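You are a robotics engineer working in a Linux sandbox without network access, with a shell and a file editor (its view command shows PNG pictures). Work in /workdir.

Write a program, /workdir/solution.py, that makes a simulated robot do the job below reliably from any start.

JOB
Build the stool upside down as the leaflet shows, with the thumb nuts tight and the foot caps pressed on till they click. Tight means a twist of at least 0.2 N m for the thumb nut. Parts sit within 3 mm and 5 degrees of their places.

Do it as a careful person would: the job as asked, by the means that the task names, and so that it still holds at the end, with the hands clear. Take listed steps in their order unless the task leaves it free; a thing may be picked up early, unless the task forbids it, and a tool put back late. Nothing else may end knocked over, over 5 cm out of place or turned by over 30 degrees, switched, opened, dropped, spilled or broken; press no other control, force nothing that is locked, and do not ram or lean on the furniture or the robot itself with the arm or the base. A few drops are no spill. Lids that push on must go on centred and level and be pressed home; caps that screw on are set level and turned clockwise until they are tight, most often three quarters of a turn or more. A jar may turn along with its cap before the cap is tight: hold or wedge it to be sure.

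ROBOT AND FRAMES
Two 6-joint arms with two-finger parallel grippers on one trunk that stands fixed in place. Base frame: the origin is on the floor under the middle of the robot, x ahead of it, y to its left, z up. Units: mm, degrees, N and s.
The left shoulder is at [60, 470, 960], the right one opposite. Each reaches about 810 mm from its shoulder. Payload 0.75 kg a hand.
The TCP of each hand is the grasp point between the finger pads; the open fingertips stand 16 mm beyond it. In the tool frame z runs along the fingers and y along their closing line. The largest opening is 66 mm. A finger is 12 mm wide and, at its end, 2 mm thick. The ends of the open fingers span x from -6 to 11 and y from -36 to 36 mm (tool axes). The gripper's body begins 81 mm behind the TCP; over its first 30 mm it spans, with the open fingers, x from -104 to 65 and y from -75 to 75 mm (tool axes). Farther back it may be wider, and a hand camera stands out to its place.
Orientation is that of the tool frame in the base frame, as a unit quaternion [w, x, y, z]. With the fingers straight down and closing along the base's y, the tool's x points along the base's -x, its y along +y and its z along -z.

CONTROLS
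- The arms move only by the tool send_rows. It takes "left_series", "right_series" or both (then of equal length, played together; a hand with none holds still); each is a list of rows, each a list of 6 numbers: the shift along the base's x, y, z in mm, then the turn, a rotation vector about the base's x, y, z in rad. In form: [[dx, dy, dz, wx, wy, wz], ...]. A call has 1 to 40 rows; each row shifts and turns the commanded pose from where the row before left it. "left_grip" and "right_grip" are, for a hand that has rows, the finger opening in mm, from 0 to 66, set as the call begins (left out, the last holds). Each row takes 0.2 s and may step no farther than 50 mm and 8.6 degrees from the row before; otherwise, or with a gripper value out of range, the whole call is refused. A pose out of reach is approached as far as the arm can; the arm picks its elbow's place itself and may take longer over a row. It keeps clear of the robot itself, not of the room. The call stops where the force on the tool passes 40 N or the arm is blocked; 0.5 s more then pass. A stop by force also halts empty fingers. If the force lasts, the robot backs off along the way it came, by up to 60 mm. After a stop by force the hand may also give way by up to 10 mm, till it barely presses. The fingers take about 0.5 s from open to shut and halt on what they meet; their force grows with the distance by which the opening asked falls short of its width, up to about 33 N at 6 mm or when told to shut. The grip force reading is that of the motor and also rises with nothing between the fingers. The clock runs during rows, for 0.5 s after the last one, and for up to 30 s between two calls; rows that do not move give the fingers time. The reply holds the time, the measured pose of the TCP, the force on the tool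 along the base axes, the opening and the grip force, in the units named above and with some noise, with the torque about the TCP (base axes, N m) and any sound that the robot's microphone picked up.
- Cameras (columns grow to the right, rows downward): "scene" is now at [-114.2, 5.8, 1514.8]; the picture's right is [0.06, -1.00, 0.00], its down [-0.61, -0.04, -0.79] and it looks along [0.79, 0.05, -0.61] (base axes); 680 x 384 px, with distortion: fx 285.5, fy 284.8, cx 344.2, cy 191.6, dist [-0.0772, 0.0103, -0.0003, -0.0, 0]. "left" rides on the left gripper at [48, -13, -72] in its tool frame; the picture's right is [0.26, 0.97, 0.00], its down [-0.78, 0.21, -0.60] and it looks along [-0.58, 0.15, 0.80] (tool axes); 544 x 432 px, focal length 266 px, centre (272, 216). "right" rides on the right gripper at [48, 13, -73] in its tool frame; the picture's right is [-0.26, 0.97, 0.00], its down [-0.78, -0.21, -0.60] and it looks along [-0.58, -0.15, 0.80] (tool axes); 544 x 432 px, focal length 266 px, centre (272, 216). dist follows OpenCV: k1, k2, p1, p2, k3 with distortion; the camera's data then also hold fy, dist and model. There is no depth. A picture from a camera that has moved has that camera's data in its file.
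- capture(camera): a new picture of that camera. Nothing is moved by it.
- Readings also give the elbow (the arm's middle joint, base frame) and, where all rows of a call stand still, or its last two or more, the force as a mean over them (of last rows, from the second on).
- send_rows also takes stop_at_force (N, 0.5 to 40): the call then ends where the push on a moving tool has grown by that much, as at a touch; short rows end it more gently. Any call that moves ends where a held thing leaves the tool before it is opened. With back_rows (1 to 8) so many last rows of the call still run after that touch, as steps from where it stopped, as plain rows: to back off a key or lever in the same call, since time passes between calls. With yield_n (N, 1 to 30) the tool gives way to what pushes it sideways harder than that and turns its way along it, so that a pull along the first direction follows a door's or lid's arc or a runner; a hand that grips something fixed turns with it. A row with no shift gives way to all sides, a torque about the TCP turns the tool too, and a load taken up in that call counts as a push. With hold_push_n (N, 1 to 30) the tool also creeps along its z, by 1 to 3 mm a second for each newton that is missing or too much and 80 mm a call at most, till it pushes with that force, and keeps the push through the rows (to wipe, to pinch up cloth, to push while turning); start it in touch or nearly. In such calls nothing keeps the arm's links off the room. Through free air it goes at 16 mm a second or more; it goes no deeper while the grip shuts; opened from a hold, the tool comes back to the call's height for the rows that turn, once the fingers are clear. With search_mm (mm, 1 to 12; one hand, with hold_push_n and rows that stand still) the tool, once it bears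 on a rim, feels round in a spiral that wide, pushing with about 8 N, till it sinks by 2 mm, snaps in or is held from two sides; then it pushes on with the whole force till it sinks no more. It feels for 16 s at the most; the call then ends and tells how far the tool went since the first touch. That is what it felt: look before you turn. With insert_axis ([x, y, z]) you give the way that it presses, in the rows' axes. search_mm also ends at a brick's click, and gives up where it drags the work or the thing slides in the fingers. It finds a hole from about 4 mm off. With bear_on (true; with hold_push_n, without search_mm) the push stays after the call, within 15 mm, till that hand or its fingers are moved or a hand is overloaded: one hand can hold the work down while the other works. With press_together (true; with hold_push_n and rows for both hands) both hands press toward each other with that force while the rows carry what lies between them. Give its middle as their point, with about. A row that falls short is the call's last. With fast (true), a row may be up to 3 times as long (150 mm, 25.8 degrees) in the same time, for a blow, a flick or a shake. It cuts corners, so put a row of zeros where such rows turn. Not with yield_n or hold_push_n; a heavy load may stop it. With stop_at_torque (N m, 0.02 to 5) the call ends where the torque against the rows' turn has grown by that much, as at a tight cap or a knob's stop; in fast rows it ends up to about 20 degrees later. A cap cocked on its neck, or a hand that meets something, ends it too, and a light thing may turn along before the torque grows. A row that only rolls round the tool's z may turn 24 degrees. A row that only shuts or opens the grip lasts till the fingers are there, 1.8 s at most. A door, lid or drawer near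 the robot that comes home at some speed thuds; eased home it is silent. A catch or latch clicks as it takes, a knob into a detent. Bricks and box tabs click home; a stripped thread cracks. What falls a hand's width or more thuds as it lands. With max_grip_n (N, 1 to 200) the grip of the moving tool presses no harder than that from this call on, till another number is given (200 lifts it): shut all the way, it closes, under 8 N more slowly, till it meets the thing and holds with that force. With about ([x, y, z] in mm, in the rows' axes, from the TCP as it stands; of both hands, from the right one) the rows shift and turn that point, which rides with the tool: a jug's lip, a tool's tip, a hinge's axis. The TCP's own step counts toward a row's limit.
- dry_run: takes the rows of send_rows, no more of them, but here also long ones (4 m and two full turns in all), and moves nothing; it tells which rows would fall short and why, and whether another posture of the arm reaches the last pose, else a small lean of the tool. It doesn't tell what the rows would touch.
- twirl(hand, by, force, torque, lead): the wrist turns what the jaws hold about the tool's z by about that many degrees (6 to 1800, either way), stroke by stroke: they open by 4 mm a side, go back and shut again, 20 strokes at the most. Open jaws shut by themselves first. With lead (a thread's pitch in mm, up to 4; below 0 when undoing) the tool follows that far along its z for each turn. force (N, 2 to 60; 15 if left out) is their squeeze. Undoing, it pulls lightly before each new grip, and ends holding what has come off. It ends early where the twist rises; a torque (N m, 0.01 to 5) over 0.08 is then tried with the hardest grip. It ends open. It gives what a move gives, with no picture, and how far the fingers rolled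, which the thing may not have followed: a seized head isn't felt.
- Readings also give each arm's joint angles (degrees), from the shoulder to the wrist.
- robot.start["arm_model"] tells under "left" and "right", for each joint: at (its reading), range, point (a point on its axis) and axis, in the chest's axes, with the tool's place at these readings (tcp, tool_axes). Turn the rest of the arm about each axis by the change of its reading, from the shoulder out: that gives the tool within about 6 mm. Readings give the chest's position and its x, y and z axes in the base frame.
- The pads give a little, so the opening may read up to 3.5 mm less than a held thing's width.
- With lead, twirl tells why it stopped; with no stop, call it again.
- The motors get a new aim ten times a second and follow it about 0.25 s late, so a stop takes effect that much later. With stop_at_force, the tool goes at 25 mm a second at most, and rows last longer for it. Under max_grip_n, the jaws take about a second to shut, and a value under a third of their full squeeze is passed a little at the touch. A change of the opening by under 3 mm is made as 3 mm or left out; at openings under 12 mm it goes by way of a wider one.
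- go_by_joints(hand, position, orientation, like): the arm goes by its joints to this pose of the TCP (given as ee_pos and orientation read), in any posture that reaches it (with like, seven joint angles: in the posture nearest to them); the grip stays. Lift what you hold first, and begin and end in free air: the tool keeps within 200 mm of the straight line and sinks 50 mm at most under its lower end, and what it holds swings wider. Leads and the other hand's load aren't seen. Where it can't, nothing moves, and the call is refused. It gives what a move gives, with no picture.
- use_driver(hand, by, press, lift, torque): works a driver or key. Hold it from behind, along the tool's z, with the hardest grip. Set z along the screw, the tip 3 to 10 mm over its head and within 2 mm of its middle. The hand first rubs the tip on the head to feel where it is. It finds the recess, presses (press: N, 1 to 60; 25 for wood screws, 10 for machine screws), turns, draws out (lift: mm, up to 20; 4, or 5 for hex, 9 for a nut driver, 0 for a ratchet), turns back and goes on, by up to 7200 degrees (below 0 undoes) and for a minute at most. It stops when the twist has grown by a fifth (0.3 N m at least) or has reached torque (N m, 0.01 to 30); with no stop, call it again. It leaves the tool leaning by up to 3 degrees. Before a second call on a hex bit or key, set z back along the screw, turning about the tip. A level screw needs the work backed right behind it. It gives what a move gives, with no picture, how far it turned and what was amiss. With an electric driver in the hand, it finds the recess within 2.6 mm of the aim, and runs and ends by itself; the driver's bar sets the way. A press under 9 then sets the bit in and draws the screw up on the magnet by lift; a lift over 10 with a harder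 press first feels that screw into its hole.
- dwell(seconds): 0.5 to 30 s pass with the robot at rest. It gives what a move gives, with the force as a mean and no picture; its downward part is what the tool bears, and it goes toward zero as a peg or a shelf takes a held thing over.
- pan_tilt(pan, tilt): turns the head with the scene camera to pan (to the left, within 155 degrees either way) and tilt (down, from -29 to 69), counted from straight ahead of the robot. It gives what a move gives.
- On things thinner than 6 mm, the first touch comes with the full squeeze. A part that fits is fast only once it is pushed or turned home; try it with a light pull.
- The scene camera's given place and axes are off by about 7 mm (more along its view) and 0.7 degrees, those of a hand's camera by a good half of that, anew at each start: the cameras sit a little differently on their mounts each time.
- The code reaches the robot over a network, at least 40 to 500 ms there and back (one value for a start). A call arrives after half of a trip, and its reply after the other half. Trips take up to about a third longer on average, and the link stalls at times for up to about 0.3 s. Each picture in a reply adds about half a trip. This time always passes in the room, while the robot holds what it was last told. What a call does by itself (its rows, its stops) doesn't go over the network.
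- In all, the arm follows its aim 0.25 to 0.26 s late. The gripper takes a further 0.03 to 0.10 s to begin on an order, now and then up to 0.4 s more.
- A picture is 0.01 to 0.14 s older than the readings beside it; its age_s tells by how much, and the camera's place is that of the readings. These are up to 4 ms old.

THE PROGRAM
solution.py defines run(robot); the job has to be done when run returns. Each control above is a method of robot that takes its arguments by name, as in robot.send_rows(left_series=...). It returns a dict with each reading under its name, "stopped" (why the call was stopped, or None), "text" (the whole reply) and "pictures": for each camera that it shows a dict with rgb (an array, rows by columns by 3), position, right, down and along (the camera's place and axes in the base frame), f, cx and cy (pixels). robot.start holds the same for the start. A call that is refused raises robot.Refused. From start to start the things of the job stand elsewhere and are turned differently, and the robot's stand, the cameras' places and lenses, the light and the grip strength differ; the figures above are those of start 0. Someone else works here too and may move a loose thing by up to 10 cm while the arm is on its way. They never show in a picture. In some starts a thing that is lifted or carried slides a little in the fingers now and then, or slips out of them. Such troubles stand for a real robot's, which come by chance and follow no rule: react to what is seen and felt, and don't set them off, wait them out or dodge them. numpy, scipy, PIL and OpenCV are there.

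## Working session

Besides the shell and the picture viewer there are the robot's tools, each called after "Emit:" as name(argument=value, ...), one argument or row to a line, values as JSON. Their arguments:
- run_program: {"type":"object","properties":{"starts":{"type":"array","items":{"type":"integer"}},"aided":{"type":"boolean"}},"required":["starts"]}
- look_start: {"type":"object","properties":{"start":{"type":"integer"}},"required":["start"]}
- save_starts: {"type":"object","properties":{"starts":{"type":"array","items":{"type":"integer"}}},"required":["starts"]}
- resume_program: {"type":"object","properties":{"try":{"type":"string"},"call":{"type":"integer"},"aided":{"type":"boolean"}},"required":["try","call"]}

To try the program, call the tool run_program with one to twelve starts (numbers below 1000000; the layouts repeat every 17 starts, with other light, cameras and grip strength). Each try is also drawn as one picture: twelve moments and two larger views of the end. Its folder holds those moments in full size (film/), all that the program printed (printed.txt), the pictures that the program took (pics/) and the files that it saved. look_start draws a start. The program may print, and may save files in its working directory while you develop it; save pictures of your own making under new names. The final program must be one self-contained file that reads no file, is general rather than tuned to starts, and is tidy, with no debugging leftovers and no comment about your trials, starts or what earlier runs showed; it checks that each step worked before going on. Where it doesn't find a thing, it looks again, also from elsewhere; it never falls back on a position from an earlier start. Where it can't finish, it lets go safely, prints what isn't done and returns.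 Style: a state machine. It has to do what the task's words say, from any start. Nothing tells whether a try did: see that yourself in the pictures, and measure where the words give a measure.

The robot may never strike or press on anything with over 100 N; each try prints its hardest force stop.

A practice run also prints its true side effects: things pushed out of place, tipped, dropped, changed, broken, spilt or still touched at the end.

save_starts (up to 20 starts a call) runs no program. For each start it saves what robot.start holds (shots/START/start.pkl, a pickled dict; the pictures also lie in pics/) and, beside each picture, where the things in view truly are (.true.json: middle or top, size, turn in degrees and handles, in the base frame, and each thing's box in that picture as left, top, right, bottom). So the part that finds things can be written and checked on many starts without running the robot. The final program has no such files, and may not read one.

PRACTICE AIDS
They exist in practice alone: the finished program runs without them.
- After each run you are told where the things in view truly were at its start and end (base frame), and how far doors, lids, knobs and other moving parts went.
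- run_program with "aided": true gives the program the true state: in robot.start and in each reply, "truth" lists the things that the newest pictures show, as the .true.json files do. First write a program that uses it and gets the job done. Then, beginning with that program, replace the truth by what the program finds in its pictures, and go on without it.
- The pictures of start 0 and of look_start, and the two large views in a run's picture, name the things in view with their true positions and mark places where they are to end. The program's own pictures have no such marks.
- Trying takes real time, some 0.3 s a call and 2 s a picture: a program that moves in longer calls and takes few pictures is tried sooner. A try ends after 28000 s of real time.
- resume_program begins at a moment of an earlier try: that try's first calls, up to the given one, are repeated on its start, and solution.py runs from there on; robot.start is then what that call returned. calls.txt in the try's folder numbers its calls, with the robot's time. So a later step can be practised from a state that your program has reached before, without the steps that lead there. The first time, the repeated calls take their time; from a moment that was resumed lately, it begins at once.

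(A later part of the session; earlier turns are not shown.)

```bash
cd /workdir; ls; ls src dev; wc -l src/*
```

```text
dev
pics
runs
shots
solution.py
src
start0
v
dev:
an1.py
an2.py
an3.py
an4.py
an5.py
an6.py
an7.py
an8.py
ba1.py
ba2.py
ba3.pkl
ba3.py
ba3b.pkl
ba4.py
base.py
base2.py
build.py
crop.py
drift.py
e1.py
e2.py
e3.py
e4.py
ed.py
ev.sh
f1.py
f2.py
f3.py
f4.py
feel.py
fing.pkl
fing2.pkl
fits.py
h1.py
harness.py
inhand.py
kin.py
lg.sh
lib.py
mktruth.py
mktruth2.py
models.py
mont.py
n1.py
n2.py
n3.py
n4.py
n5.py
ov.py
p_caps.py
plot.py
relook.py
replay.py
st.sh
strokes.py
t1.py
t2.py
t3.py
t4.py
t5.py
t6.py
t7.py
t8.py
t9.py
top.py
topview.py
tr.py
truth.pkl
tw.py
upgrade.py
views.py
x1.py
x10.py
x2.py
x3.py
x4.py
x5.py
x6.py
x7.py
x8.py
x9.py
xlib.py

src:
a_geom.py
b_pic.py
c_fit.py
d_kin.py
e_parts.py
f_belief.py
f_find.py
g_arm.py
h_world.py
i_room.py
j_cell.py
k_plan.py
l_job.py
   212 src/a_geom.py
   113 src/b_pic.py
    80 src/c_fit.py
    81 src/d_kin.py
    78 src/e_parts.py
   146 src/f_belief.py
   218 src/f_find.py
   244 src/g_arm.py
   313 src/h_world.py
   167 src/i_room.py
   225 src/j_cell.py
   376 src/k_plan.py
   626 src/l_job.py
  2879 total
```

```bash
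cd /workdir; cat src/l_job.py | head -330
```

```text
# ---------------------------------------------------------------- the job

SURVEY_VIEWS = [(290, 130, 1020, -15, 0), (420, 240, 1000, -30, 10), (430, 470, 1000, 15, 0), (290, 440, 1020, -15, 0)]
HOLD, AXIS = Pose(None, GRIP), Pose(None, GRIP * (0.5, 0, 1))
TIGHT, NUT_TRAVEL = 0.26, 6.0
SEATED = spread((0.5, 0.5, 0.1), 0.03, 0.3)
MOST_UPSETS, MOST_MOVES, MOST_SEARCHES, MOST_PULLS, MOST_STROKES = 30, 80, 20, 14, 45
DITHER = np.array([(0, 0, 0), (0, 0, 0), (1, 0, 0), (-0.5, 0.9, 0), (-0.5, -0.9, 0)])


class State(enum.Enum):
    SURVEY, CHOOSE, SEARCH, RECOVER, DRAW_SEAT, PICK, SET_DOWN, FIT, CHECK, TIGHTEN, PRESS, REGROUP, DONE, GIVE_UP = range(14)


class Slot:
    """A place on the stool that wants a part."""

    def __init__(self, kind, x, y, z, yaw=0.0):
        self.kind, self.pose = kind, Pose.flat(x, y, z, yaw)
        self.thing, self.fast, self.turned = None, kind not in (NUT, CAP), 0.0

    def holds(self, thing, seat):
        """Whether the thing sits here as it should; a nut or a cap may still have some way to go."""
        off = (seat.place * self.pose).inv * thing.place
        aside, most_lean = (4.5, 7) if self.kind is CAP else (2.6, {WASHER: 6, NUT: 7}.get(self.kind, 2))
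        return (thing.kind is self.kind and np.linalg.norm(off.t[:2]) < aside and off.lean < most_lean
                and -2.5 < off.t[2] < {NUT: NUT_TRAVEL + 2, CAP: 12}.get(self.kind, 1.8)
                and (not self.kind.period or abs(wrap(off.yaw, self.kind.period)) < (8 if self.kind is CAP else 2.5)))

    def seated(self, pose):
        """The pose of a part that is seen at this pose and lies flat here; a leg has no play."""
        return self.pose if self.kind is LEG else Pose.flat(*pose.t[:2], self.pose.t[2], pose.yaw)


def stool_slots(grain):
    """The leaflet's steps in their order. The straps run along the wood's grain."""
    strap, washer, nut = np.cumsum([SEAT_TOP + PLATE_TOP, STRAP_TOP, WASHER_TOP])
    return [*(Slot(LEG, *corner * POST_AT, SEAT_TOP, 90 * k) for k, corner in enumerate(CORNERS)),
            *(Slot(STRAP, 0, at, strap) if grain > 0 else Slot(STRAP, at, 0, strap, 90) for at in (-STUD_AT, STUD_AT)),
            *(Slot(WASHER, *corner * STUD_AT, washer) for corner in CORNERS),
            *(Slot(NUT, *corner * STUD_AT, nut) for corner in CORNERS),
            *(Slot(CAP, *corner * POST_AT, SEAT_TOP + POST_TOP - CAP_DEPTH) for corner in CORNERS)]


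class Joint:
    """A held part and its place on the seat or on a leg, both measured at the mouth of the part's hole."""

    def __init__(self, move, world):
        self.thing, self.mouth = move.thing, Pose(None, PLATE_HOLE * (move.thing.kind is LEG))
        self.base, self.local = world.seat, move.slot.pose * Pose(about(2, move.turn))
        if move.thing.kind is CAP:
            self.base = min(world.of(LEG), key=lambda leg: np.linalg.norm((leg.place.t - move.goal.t)[:2]))
            self.local = Pose.flat(0, 0, POST_TOP - CAP_DEPTH, 90 * round((move.goal.yaw - self.base.place.yaw) / 90))
            world.belief.loosen(self.base, spread((0.3, 0.3, 0.1), 0.03))

    @property
    def place(self):
        return self.base.place * self.local

    @property
    def frame(self):
        return self.thing.pose * self.mouth

    @property
    def miss(self):
        return (self.thing.place * self.mouth).t - self.goal(0).t

    @property
    def lean(self):
        return (self.place.inv * self.thing.place).lean

    def goal(self, height):
        return (self.place * self.mouth).shifted(height * Z)

    def tool(self, height):
        return self.goal(height) * self.frame.inv


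def clearance(thing, level):
    return thing.place(thing.kind.hull)[:, 2].min() - level


class Job:
    """The state machine: each state does one thing, checks it and names the next state."""

    def __init__(self, robot):
        self.cell = Cell(robot)
        self.world, self.belief, self.arms = self.cell.world, self.cell.belief, self.cell.arms
        self.planner = self.move = self.slot = None
        self.slots, self.waived = [], {RACK}
        self.upsets = self.moves = self.searches = self.pulls = self.fumbles = 0
        self.state = State.SURVEY

    def run(self):
        while self.state not in (State.DONE, State.GIVE_UP):
            save_state(self, self.state.name)  #DBG
            try:
                self.state = getattr(self, self.state.name.lower())()
            except (Upset, self.cell.robot.Refused) as upset:
                dbg("UPSET", self.state.name, repr(upset))  #DBG
                self.upsets += 1
                if self.move:
                    self.move.thing.troubles += 1
                    self.planner.shun(self.move, self.state is State.PICK)
                self.state = State.REGROUP if self.upsets < MOST_UPSETS + 5 else State.GIVE_UP
        self.finish()

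    # states

    def survey(self):
        cell = self.cell
        for arm in self.arms:
            arm.find_mount(Picture(cell.robot.start["pictures"][arm.name]))
            cell.aim_anew(arm, arm.q + (0, -2, 0, 0, 2, 0))
        for arm in self.arms:
            cell.park(arm)
        cell.overlook()
        for arm, (x, y, z, yaw, tilt) in itertools.product(self.arms, SURVEY_VIEWS):
            cell.travel(arm, Pose(about(2, yaw * arm.side) @ about(1, -tilt) @ DOWN, (x, y * arm.side, z)))
            cell.look(arm, 620)
        if self.world.seat is None:
            raise Upset("the seat is not in sight")
        self.planner, self.slots = Planner(self.world, self.arms, cell.robot.start), stool_slots(self.world.grain)
        return State.CHOOSE

    def choose(self):
        world, self.move, self.fumbles = self.world, None, 0
        for slot, thing in itertools.product(self.slots, world.things):
            if slot.thing is None and thing.loose and slot.holds(thing, world.seat):
                slot.thing, thing.loose = thing, False
                if slot.fast:
                    self.belief.hand_over(thing, world.seat, slot.seated(world.seat.place.inv * thing.place), SEATED)
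        if self.moves > MOST_MOVES or self.upsets > MOST_UPSETS or self.searches > MOST_SEARCHES:
            return State.GIVE_UP
        for thing in world.things:
            if thing.loose and thing is not world.seat and thing.troubles > 1:
                world.lose(thing)
        if world.fallen:
            return State.RECOVER
        for thing in world.things:
            if thing.loose and (thing.tipped if thing.kind.small else thing.kind is LEG and thing.place.lean > 40):
                self.move = self.planner.righting(thing) if thing.kind.small else self.planner.raising(thing)
                return State.PICK
        self.slot = next((slot for slot in self.slots if slot.thing and not slot.fast), None)
        if self.slot:
            return State.TIGHTEN if self.slot.kind is NUT else State.PRESS
        kind = next((slot.kind for slot in self.slots if slot.thing is None), None)
        if kind is None:
            return State.DONE
        things, slots = [t for t in world.of(kind) if t.loose], [s for s in self.slots if s.kind is kind and s.thing is None]
        astray = [t for t in things if world.astray(t)]
        if not things or not astray and set(world.short_of()) - self.waived:
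            return State.SEARCH
        if self.pulls < MOST_PULLS and not any(slot.thing for slot in self.slots) and self.planner.reach(np.zeros(3)) > WORK_REACH:
            return State.DRAW_SEAT
        self.move = self.planner.next_move(astray or things, slots)
        return State.PICK

    def search(self):
        """Looks for what is wanting from the head, then more closely wherever there is a hint of it."""
        world, eyes = self.world, []
        self.searches += 1
        for point in world.hints(self._overlook()):
            if set(world.short_of()) - {RACK}:
                self._look_at(point, eyes)
        for kind in world.short_of():
            if kind in HANDLING and (kind not in self.waived or not any(t.loose for t in world.of(kind))):
                world.miss(kind)
        return State.CHOOSE

    def recover(self):
        """Finds a part that has fallen: near its last place, in the head's picture, then all over the table.
        If it is nowhere to be seen, the work goes on till it is needed."""
        world, thing, tried, eyes = self.world, self.world.fallen[0], [], []
        kind, near = thing.kind, thing.place.t
        for point in [near, None, *self._sweep(near, 130)] if kind.small else [None, near, *self._sweep(near, 260)]:
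            if len(world.of(kind)) >= STOCK[kind]:
                break
            picture = self._overlook() if point is None else self._look_at(point, eyes, distance=240 if kind.small else 380, sought=thing)
            traces = sorted(world.traces(picture, kind), key=lambda p: np.linalg.norm(p - near)) if picture else []
            dbg("  traces", *traces)  #DBG
            for trace in traces[:5]:
                if all(np.linalg.norm(trace - other) > 20 for other in tried):
                    tried.append(trace)
                    if self._examine(thing, trace):
                        return State.CHOOSE
        world.fallen.remove(thing)
        if len(world.of(kind)) < STOCK[kind]:
            if kind in self.waived:
                return State.GIVE_UP
            self.waived.add(kind)
        return State.CHOOSE

    def draw_seat(self):
        """Draws the seat nearer by a stud, a little at a time and by the stud that keeps it from turning."""
        cell, seat, planner = self.cell, self.world.seat, self.planner
        shift, in_the_way = planner.seat_shift()
        in_the_way = [t for t in self.world.of(LEG) if self.world.astray(t)] + in_the_way
        dbg("  seat at", seat.place.t, "%.1f" % seat.place.yaw, "reach %.0f" % planner.reach(np.zeros(3)), "shift", shift, [t.kind.name for t in in_the_way])  #DBG
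        if in_the_way:
            self.move = planner.to_spot(in_the_way[0], keep_out=lambda p, room: planner.swept_gap(p[None], 1.2 * shift) < room + 25)
            return State.PICK
        if not shift.any():
            self.pulls = MOST_PULLS
            return State.CHOOSE
        self.pulls += 1
        levers = STUDS @ seat.place.r.T
        turned = wrap(seat.place.yaw, 90)
        leading = np.argsort(-levers @ shift)[:2]
        stud = STUDS[min(leading, key=lambda k: np.cross(levers[k], shift)[2] * turned)]
        self.move = planner.pinch(stud)
        arm, handling = self.move.arm, HANDLING[SEAT]
        self._close_in(self.move)
        if abs(arm.width - handling.width) > 2.5:
            raise Upset("missed the stud")
        before = arm.place
        pull = unit(shift) * (1.25 * min(np.linalg.norm(shift), 22 + 5 * abs(turned), 42) + 5)
        cell.line(arm, before.shifted(pull), 6, free=False)
        cell.aim_anew(arm)
        moved = (arm.place(GRIP) - before(GRIP)) * (1, 1, 0)
        spin = np.cross(seat.place.r @ stud, moved)[2] / 22000
        seat.pose = seat.pose.nudged(np.r_[moved - np.cross(spin * Z, seat.place.r @ stud), 0, 0, spin])
        self.belief.loosen(seat, spread((2, 2, 0), 0, 3), seat.pose(stud))
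        self._withdraw(arm, handling)
        cell.look(arm)
        return State.CHOOSE

    def pick(self):
        cell, move = self.cell, self.move
        if move.cost > WORST_COST:
            return State.GIVE_UP
        arm, thing, handling = move.arm, move.thing, HANDLING[move.thing.kind]
        dbg("PICK", thing.kind.name, thing.place.t, arm.name, "cost %.1f" % move.cost, "tilt %.0f" % (180 - move.grasp.lean), "to", move.goal.t, "slot" if move.slot else "spot")  #DBG
        self.moves += 1
        self._close_in(move)
        if abs(arm.width - handling.width) > (8 if thing.kind is LEG and (move.slides or move.tips) else 2.5):
            self.belief.loosen(thing, spread((3, 3, 0.5), 0, 5))
            raise Upset("missed the " + thing.kind.name)
        pose = arm.place.inv * thing.place
        pose = pose.shifted(-Y * pose(move.grasp(GRIP) * (thing.kind is LEG, thing.kind is LEG, 1))[1])
        self.belief.hand_over(thing, arm, pose, spread((1, 0.3, 1), 1.5), GRIP)
        thing.loose, arm.held = False, thing
        arm.load, arm.load_at = handling.weight, pose(handling.centre)
        if move.slides:
            cell.slide(arm, move.goal)
        elif move.tips and thing.kind is LEG:
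            self._raise_leg(move)
        else:
            lifted = thing.place.levelled(thing.kind.middle * (1, 1, 0)) if thing.tipped and not move.tips else thing.place
            cell.line(arm, lifted.shifted((handling.entry + 22) * Z) * pose.inv, 10)
            self._look_at_held(arm)
        return State.FIT if move.slot else State.SET_DOWN

    def set_down(self):
        cell, move = self.cell, self.move
        arm, thing = move.arm, move.thing
        level = move.goal(thing.kind.hull)[:, 2].min()
        if not move.slides and (move.tips or np.linalg.norm((thing.place.t - move.goal.t)[:2]) > 4):
            cell.travel(arm, move.goal.shifted(28 * Z) * (move.grasp if move.tips else thing.pose.inv))
        cell.look(arm)
        goal = thing.place.shifted(-clearance(thing, level) * Z) if move.tips else Pose.flat(*thing.place.t[:2], level, thing.place.yaw)
        with contextlib.suppress(Upset):
            if clearance(thing, level) > 8:
                cell.line(arm, goal.shifted(6 * Z) * thing.pose.inv, 8)
            if clearance(thing, level) > 1.5:
                cell.lower(arm, thing.pose, goal, 2.5 * (thing.kind is not LEG))
        held = abs(arm.width - HANDLING[thing.kind].width) < 4
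        self._let_go(arm)
        self.world.lay(thing, Pose.flat(*thing.place.t[:2], level, thing.place.yaw), spread((3, 3, 0.2), 0.1, 3))
        thing.loose = True
        self._withdraw(arm, HANDLING[thing.kind])
        if move.tips or not held:
            self.world.lose(thing)
        cell.look(arm)
        return State.CHOOSE

    def fit(self):
        """Brings the held part over its stud or post, and tries till it goes on."""
        cell, move, seat = self.cell, self.move, self.world.seat
        arm, thing, entry = move.arm, move.thing, HANDLING[move.thing.kind].entry
        joint = Joint(move, self.world)
        self.belief.loosen(seat, spread((0.7, 0.7, 0), 0, 0.2))
        above = joint.tool(entry + 26)
        if arm.pinned(arm.joints_for(above, None)):
            above = above.shifted(8 * unit((arm.shoulder - above.t) * (1, 1, 0)))
        cell.travel(arm, above)
        for aside in DITHER:
            self._hover(joint)
            if self._put_on(joint, aside):
                break
            cell.aim_anew(arm)
            cell.line(arm, arm.place.shifted((entry + 12 - joint.miss[2]) * Z), 8, free=False)
        else:
            raise Upset("the %s does not go on" % thing.kind.name)
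        self._let_go(arm)
        self.belief.hand_over(thing, seat, seat.place.inv * joint.place.shifted(NUT_TRAVEL * Z * (thing.kind is NUT)),
                              spread((0.8, 0.8, 2.5), 1.5))
        self._withdraw(arm, HANDLING[thing.kind])
        return State.CHECK

    def check(self):
        move, seat = self.move, self.world.seat
        thing, eyes = move.thing, [move.arm.camera.place.t]
        if thing.kind is CAP and move.slot.fast:
            move.slot.thing = thing
            self.belief.loosen(thing, SEATED, kept=0.0)
            self.cell.look(move.arm)
            return State.CHOOSE
        support = self.cell.look(move.arm).get(thing, 0)
        dbg("CHECK", thing.kind.name, "%.2f" % support, D(thing.place.minus(move.goal)))  #DBG
        while (support < 0.45 or not move.slot.holds(thing, seat)) and len(eyes) < 3:
            self.belief.loosen(thing, spread((1, 1, 3), 2))
            if self._look_at(thing.place(thing.kind.middle * (1, 1, 0)), eyes):
                support = self.cell.support.get(thing, 0)
            dbg("CHECK again", thing.kind.name, "%.2f" % support, D(thing.place.minus(move.goal)))  #DBG
        thing.loose = True
        if support >= 0.35 and move.slot.holds(thing, seat):
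            return State.CHOOSE
        if support < 0.35 or thing.kind.small:
            self.world.lose(thing)
        raise Upset("the %s does not sit right" % thing.kind.name)

    def tighten(self):
        """Turns the nut clockwise, stroke by stroke, till it is down and bears the twist."""
        cell, slot, seat = self.cell, self.slot, self.world.seat
        nut, handling = slot.thing, HANDLING[NUT]
        arm, middle, angle = self.planner.strokes(nut)
```

```bash
cd /workdir; sed -n 331,626p src/l_job.py
```

```text
        def height():
            return (seat.place.inv * nut.place).t[2] - slot.pose.t[2]

        def goal(r, back=0):
            return Pose(r, (seat.place * slot.pose)((0, 0, np.clip(height(), 0, NUT_TRAVEL) + 10)) - back * r[:, 2])

        cell.travel(arm, goal(middle.r, 45) * AXIS.inv, handling.opening)
        cell.look(arm)
        self._make_sure_of_stool(arm)
        cell.line(arm, goal(middle.r) * AXIS.inv, 10)
        half_way, stalls, misses = arm.aim[5], 0, 0
        for stroke in range(MOST_STROKES):
            span = min(angle, 1150 / max(180 - middle.lean, 1)) if slot.turned < 400 else angle
            self._roll(arm, half_way - span / 2 - arm.aim[5], handling.opening)
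            if stroke % 4 == 0 or stalls or misses:
                self.belief.loosen(nut, spread((0.1, 0.1, 0.7), 0.2))
                cell.look(arm, 250)
            miss = goal(middle.r).t - (arm.place * AXIS).t
            if stroke == 0 or misses or np.any(abs(miss @ arm.place.r) > (2.2, 2.8, 1.8)):
                cell.settle(arm, AXIS, goal(arm.place.r), spread(1.2, 3), 3)
                cell.aim_anew(arm)
            turned, stalled = self._roll(arm, span, 0, stop_at_torque=TIGHT)
            dbg("STROKE", stroke, "turned %.0f twist %.2f width %.1f" % (turned, stalled, arm.width), "height %.1f" % height(), "miss", miss @ arm.place.r)  #DBG
            misses = misses + 1 if abs(arm.width - handling.width) > 3.5 else 0
            if misses > 2:
                slot.thing, slot.turned = None, 0.0
                self.world.lose(nut)
                raise Upset("lost hold of the nut")
            if misses:
                continue
            nut.pose = nut.pose.shifted(-np.clip(height(), 0, turned / 360) * Z)
            slot.turned += turned
            stalls = stalls + 1 if stalled else 0
            slot.fast = stalls > 2 and slot.turned > 330 * NUT_TRAVEL or stalls > 4 and height() < 2 or slot.turned > 700 * NUT_TRAVEL
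            if slot.fast or stalls > 6:
                break
        if not slot.fast:
            raise Upset("the nut does not come tight")
        cell.aim_anew(arm)
        self._withdraw(arm, handling)
        return State.CHOOSE

    def press(self):
        """Presses a cap that has not clicked from above, with the shut fingers."""
        cell, slot, seat = self.cell, self.slot, self.world.seat
        cap, tips = slot.thing, Pose(None, GRIP + 2.3 * Z)
        self.move = self.planner.pinch(seat.place.inv(cap.place((0, 0, CAP_TOP + 12))))
        arm = self.move.arm

        def goal(height):
            return Pose(seat.place.r @ self.move.grasp.r, cap.place((0, 0, CAP_TOP)) + height * Z)

        cell.travel(arm, goal(40) * tips.inv, 0)
        cell.look(arm)
        cell.line(arm, goal(8) * tips.inv, 10)
        cell.look(arm)
        cell.settle(arm, tips, goal(5), spread(1.5, 3, 10))
        cell.lower(arm, tips, goal(0), 2.5)
        clicked = self._press_home(arm, tips.t)
        cell.aim_anew(arm)
        self._rise(arm, 45)
        self.belief.loosen(cap, spread((0.3, 0.3, 3), 2))
        cell.look(arm)
        slot.fast = clicked or (seat.place.inv * cap.place).t[2] < slot.pose.t[2] + 1
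        if not slot.fast:
            raise Upset("the cap does not click")
        return State.CHOOSE

    def regroup(self):
        """After an upset: puts down what is held, or takes the empty hand out of the way."""
        cell = self.cell
        for arm in self.arms:
            thing = arm.held
            if thing and abs(arm.width - HANDLING[thing.kind].width) < 7:
                self.fumbles += 1
                cell.look(arm)
                if self.fumbles > 2:
                    self._leave_below(arm)
                    return State.CHOOSE
                self.move = self.planner.put_away(arm)
                low = clearance(thing, self.world.table.place.t[2]) < STUD_TOP + 5
                if low and np.linalg.norm((self.move.goal.t - thing.place.t)[:2]) > 4:
                    self._rise(arm, HANDLING[thing.kind].entry + 10)
                return State.SET_DOWN
            if thing:
                self.world.lose(thing)
                arm.held, arm.load = None, 0.0
            if not arm.parked:
                cell.aim_anew(arm)
                cell.grip(arm, max(arm.width + 12, 32) if arm.width < 30 else arm.width)
                self._rise(arm, 45)
                cell.look(arm)
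        return State.CHOOSE if self.planner else State.SURVEY

    def finish(self):
        for arm in self.arms:
            with contextlib.suppress(Upset, self.cell.robot.Refused):
                if arm.held:
                    self._leave_below(arm)
                self.cell.park(arm)
        undone = [slot.kind.name for slot in self.slots if not (slot.thing and slot.fast)] if self.slots else ["everything"]
        print("The stool is built." if not undone else "Not done: " + ", ".join(undone) + ".")

    # parts of states

    def _rise(self, arm, height):
        for shift in (height * Z, -height * arm.place.r[:, 2]):
            with contextlib.suppress(Upset):
                return self.cell.line(arm, arm.place.shifted(shift), 10, free=False)

    def _leave_below(self, arm):
        """Lowers what the arm holds till it rests on something, and lets go."""
        thing = arm.held
        with contextlib.suppress(Upset):
            for _ in range(3):
                self.cell.lower(arm, thing.pose, thing.place.shifted(-clearance(thing, self.world.table.place.t[2]) * Z), 1.5)
        self._let_go(arm)
        self.world.lose(thing)
        self._withdraw(arm, HANDLING[thing.kind])

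    def _sweep(self, near, step):
        """Points all over the table, the nearest to this one first."""
        points = grid(range(290, 900, step), range(-650, 651, step), [TABLE_Z])
        points = sorted(points[self.world.inside_table(points) > 0], key=lambda p: np.linalg.norm(p - near))
        return [np.r_[p[:2], self.world.level(p) + 8] for p in points]

    def _overlook(self):
        for arm in self.arms:
            self.cell.park(arm)
        return self.cell.overlook()

    def _look_at(self, point, eyes, **options):
        """Takes a hand's camera to look at a point, away from where eyes have been. Returns the picture, if there is a way."""
        view = self.planner.view(point, eyes, **options)
        eyes.append(view.goal(view.arm.camera.pose.t))
        with contextlib.suppress(NoWay):
            if view.cost < 25:
                self.cell.travel(view.arm, view.goal, 66)
                self.cell.look(view.arm, 480)
                return self.cell.picture
        return None

    def _examine(self, thing, point):
        """Looks at what may be a fallen part from three sides. Tells whether it is."""
        pictures, eyes = [], []
        while len(pictures) < 3 and len(eyes) < 2 + 2 * bool(pictures):
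            thing.pose = Pose(None, point)
            picture = self._look_at(point, eyes, distance=170 if thing.kind.small else 330, aslant=True, sought=thing)
            traces = self.world.traces(picture, thing.kind) if picture else []
            traces = [p for p in traces if np.linalg.norm(p - point) < 24 + thing.kind.radius]
            if traces:
                point = point + (min(traces, key=lambda p: np.linalg.norm(p - point)) - point) / (1 + len(pictures))
                pictures.append(picture)
        save_views(self, thing, pictures, point)  #DBG
        return len(pictures) > 1 and self.world.find_fallen(pictures, thing, point)

    def _make_sure_of_stool(self, arm):
        """Looks for the stool from the head if the hand's last picture did not show it where it is thought to be."""
        if self.world.stool_support(self.cell.support) < 0.42:
            self.belief.loosen(self.world.seat, spread((6, 6, 0), 0, 2))
            self.cell.overlook()
            if self.world.stool_support(self.cell.look(arm)) < 0.42:
                raise Upset("the stool is not where it was")

    def _close_in(self, move):
        """Brings the open fingers round the thing, looking on the way, and shuts them."""
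        cell, arm, thing, kind, handling = self.cell, move.arm, move.thing, move.thing.kind, HANDLING[move.thing.kind]
        planned, flat = thing.place, kind in (WASHER, STRAP) and self.world.lies_flat(thing)
        grasp, frame = move.grasp, HOLD
        if flat:
            frame = Pose(None, GRIP + (np.clip(-12 * grasp.r[2, 0], -3.5, 3.5), 0, 2.3))
            grasp = Pose(grasp.r, grasp(GRIP) * (1, 1, 0)) * frame.inv

        def tool(back):
            r = turn(thing.place.minus(planned)[5] * Z) @ planned.r @ grasp.r
            return Pose(r, thing.place(grasp(frame.t))) * Pose(None, -frame.t - back * Z)

        cell.travel(arm, tool(handling.standoff), handling.opening)
        self.belief.loosen(thing, spread((1.5, 1.5, 0.1), 0, 1.5 if kind.period else 0))
        for back in (0.4 * handling.standoff, 4 if flat else 0):
            support = cell.look(arm).get(thing, 0)
            off = thing.place.minus(planned)
            if thing not in self.world.things or thing.kind is not kind or np.linalg.norm(off[:3]) > 14 or abs(off[5]) > 0.25:
                self.move = None
                raise Upset("the %s is not where it was" % kind.name)
            if support < kind.least_support:
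                self.belief.loosen(thing, spread((4, 4, 0.5), 0, 5))
                raise Upset("the %s is not seen clearly" % kind.name)
            cell.line(arm, tool(back), 12)
        cell.look(arm)
        across = 0.7 if kind is WASHER else 1.0
        cell.settle(arm, frame, tool(3 if flat else 0) * frame, spread((across, across, 1.5 if flat else across), 1.5, 1 if kind.period else 5))
        if flat:
            cell.lower(arm, frame, tool(0) * frame, 2.0)
        elif arm.bears:
            cell.nudge(arm, 4 * Z, free=False)
        cell.grip(arm, 0)
        dbg("  gripped", kind.name, arm.width, arm.squeeze, D((arm.place * frame).minus(tool(0) * frame)))  #DBG

    def _raise_leg(self, move):
        """Lifts a toppled leg by its post till it hangs, and chooses where to stand it."""
        arm, leg = move.arm, move.thing
        held_at = move.grasp(GRIP)
        self.cell.line(arm, arm.place.shifted(move.goal(held_at) - arm.place(GRIP)), 10, free=False)
        hanging = move.goal.shifted(arm.place(GRIP) - move.goal(held_at))
        self.belief.hand_over(leg, arm, arm.place.inv * hanging, spread((2, 0.3, 2), 5), GRIP)
        arm.load_at = leg.pose(HANDLING[LEG].centre)
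        self.cell.aim_anew(arm)
        self.cell.look(arm)
        self.move = self.planner.put_away(arm)
        self.move.tips = True

    def _hover(self, joint):
        """Lines the held part up just over its stud or post."""
        arm, kind, entry = self.move.arm, joint.thing.kind, HANDLING[joint.thing.kind].entry
        self._look_at_held(arm)
        self._make_sure_of_stool(arm)
        self.cell.line(arm, joint.tool(entry + 7), 8)
        self._look_at_held(arm)
        tolerance = spread((2, 2, 3), 2 if kind in (WASHER, NUT) else 0.8, 0.6 if kind.period else 9)
        self.cell.settle(arm, joint.frame, joint.goal(entry + 6), tolerance, 3)
        if self._look_at_held(arm) < kind.least_support:
            raise Upset("the %s is not seen clearly in the hand" % kind.name)

    def _put_on(self, joint, aside):
        """Feels the part onto its stud or post and takes it down. Tells whether it got there."""
        cell, arm, kind, handling = self.cell, self.move.arm, joint.thing.kind, HANDLING[joint.thing.kind]
        entered = cell.feel_in(arm, joint.frame, joint.goal(handling.entry - 0.5).shifted(aside), 2.0 if kind is NUT else 2.8)
        cell.heard = ""
        if kind is CAP or kind is NUT and not entered:
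            entered = cell.search_in(arm, 20 if kind is CAP else 6)
        if cell.heard_click():
            self.move.slot.fast = True
            return True
        if not entered:
            return False
        self._look_at_held(arm)
        dbg("  entered", joint.miss, "%.1f" % joint.lean)  #DBG
        if joint.miss[2] > handling.entry - 1.5 or np.linalg.norm(joint.miss[:2]) > 3.5:
            return False
        if kind is CAP:
            self.move.slot.fast = joint.miss[2] < 10 and self._press_home(arm, joint.thing.pose((0, 0, CAP_TOP / 2)))
            return joint.miss[2] < 10
        rest, press = {LEG: (0, 4), STRAP: (0, 2.5), WASHER: (3.5, 0), NUT: (NUT_TRAVEL, 2.5)}[kind]
        with contextlib.suppress(Upset):
            cell.lower(arm, joint.frame, joint.goal(rest), press)
        if kind in (WASHER, NUT):
            dbg("  down", joint.miss, "%.1f" % joint.lean)  #DBG
            return kind is WASHER or abs(joint.miss[2] - NUT_TRAVEL) < 2.3
        self._look_at_held(arm)
        dbg("  down", joint.miss, "%.1f" % joint.lean)  #DBG
        return joint.miss[2] < 4.5 and joint.lean < 4

    def _look_at_held(self, arm):
        """Makes sure that the thing is still well held. Returns its support in the picture."""
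        thing, handling = arm.held, HANDLING[arm.held.kind]
        if abs(arm.width - handling.width) > 4:
            raise Upset("dropped the " + thing.kind.name)
        support = self.cell.look(arm).get(thing, 1.0)
        slip = self.move.grasp * thing.pose
        if np.linalg.norm(slip.inv(self.move.grasp(GRIP)) - self.move.grasp(GRIP)) > handling.most_slip or slip.lean > 14:
            raise Upset("the %s has slipped in the fingers" % thing.kind.name)
        return support

    def _let_go(self, arm):
        thing, arm.held, arm.load = arm.held, None, 0.0
        self.cell.aim_anew(arm)
        self.cell.grip(arm, HANDLING[thing.kind].opening)

    def _withdraw(self, arm, handling):
        if arm.width < handling.opening - 3:
            self.cell.grip(arm, handling.opening)
        self.cell.line(arm, arm.place * Pose(None, -handling.standoff * Z), 14)

    def _press_home(self, arm, point):
        """Presses ever harder till the cap clicks. Tells whether it did."""
        self.cell.heard = ""
        for force in (12, 18, 24, 30):
            self.cell.push(arm, point, force)
            dbg("  pushed", force, arm.force, arm.place(point), self.cell.heard)  #DBG
            if self.cell.heard_click():
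                return True
        return False

    def _roll(self, arm, angle, grip, **options):
        """Sets the fingers, then rolls the hand. Returns how far it rolled, and whether the twist stopped it."""
        axis, count, before = Links(arm.shoulder, arm.aim).tool.r[:, 2], int(abs(angle) / 22) + 1, arm.q[5]
        arm.aim = arm.aim + (0, 0, 0, 0, 0, angle)
        reply = self.cell.play(arm, [[0.0] * 6] * 3 + [[0, 0, 0, *(axis * math.radians(angle / count)).tolist()]] * count, grip, **options)
        return arm.q[5] - before, "torque" in (reply["stopped"] or "")


def run(robot):
    robot = Tap(robot)  #DBG
    if RESUME: return resume(robot)  #DBG
    Job(robot).run()
```

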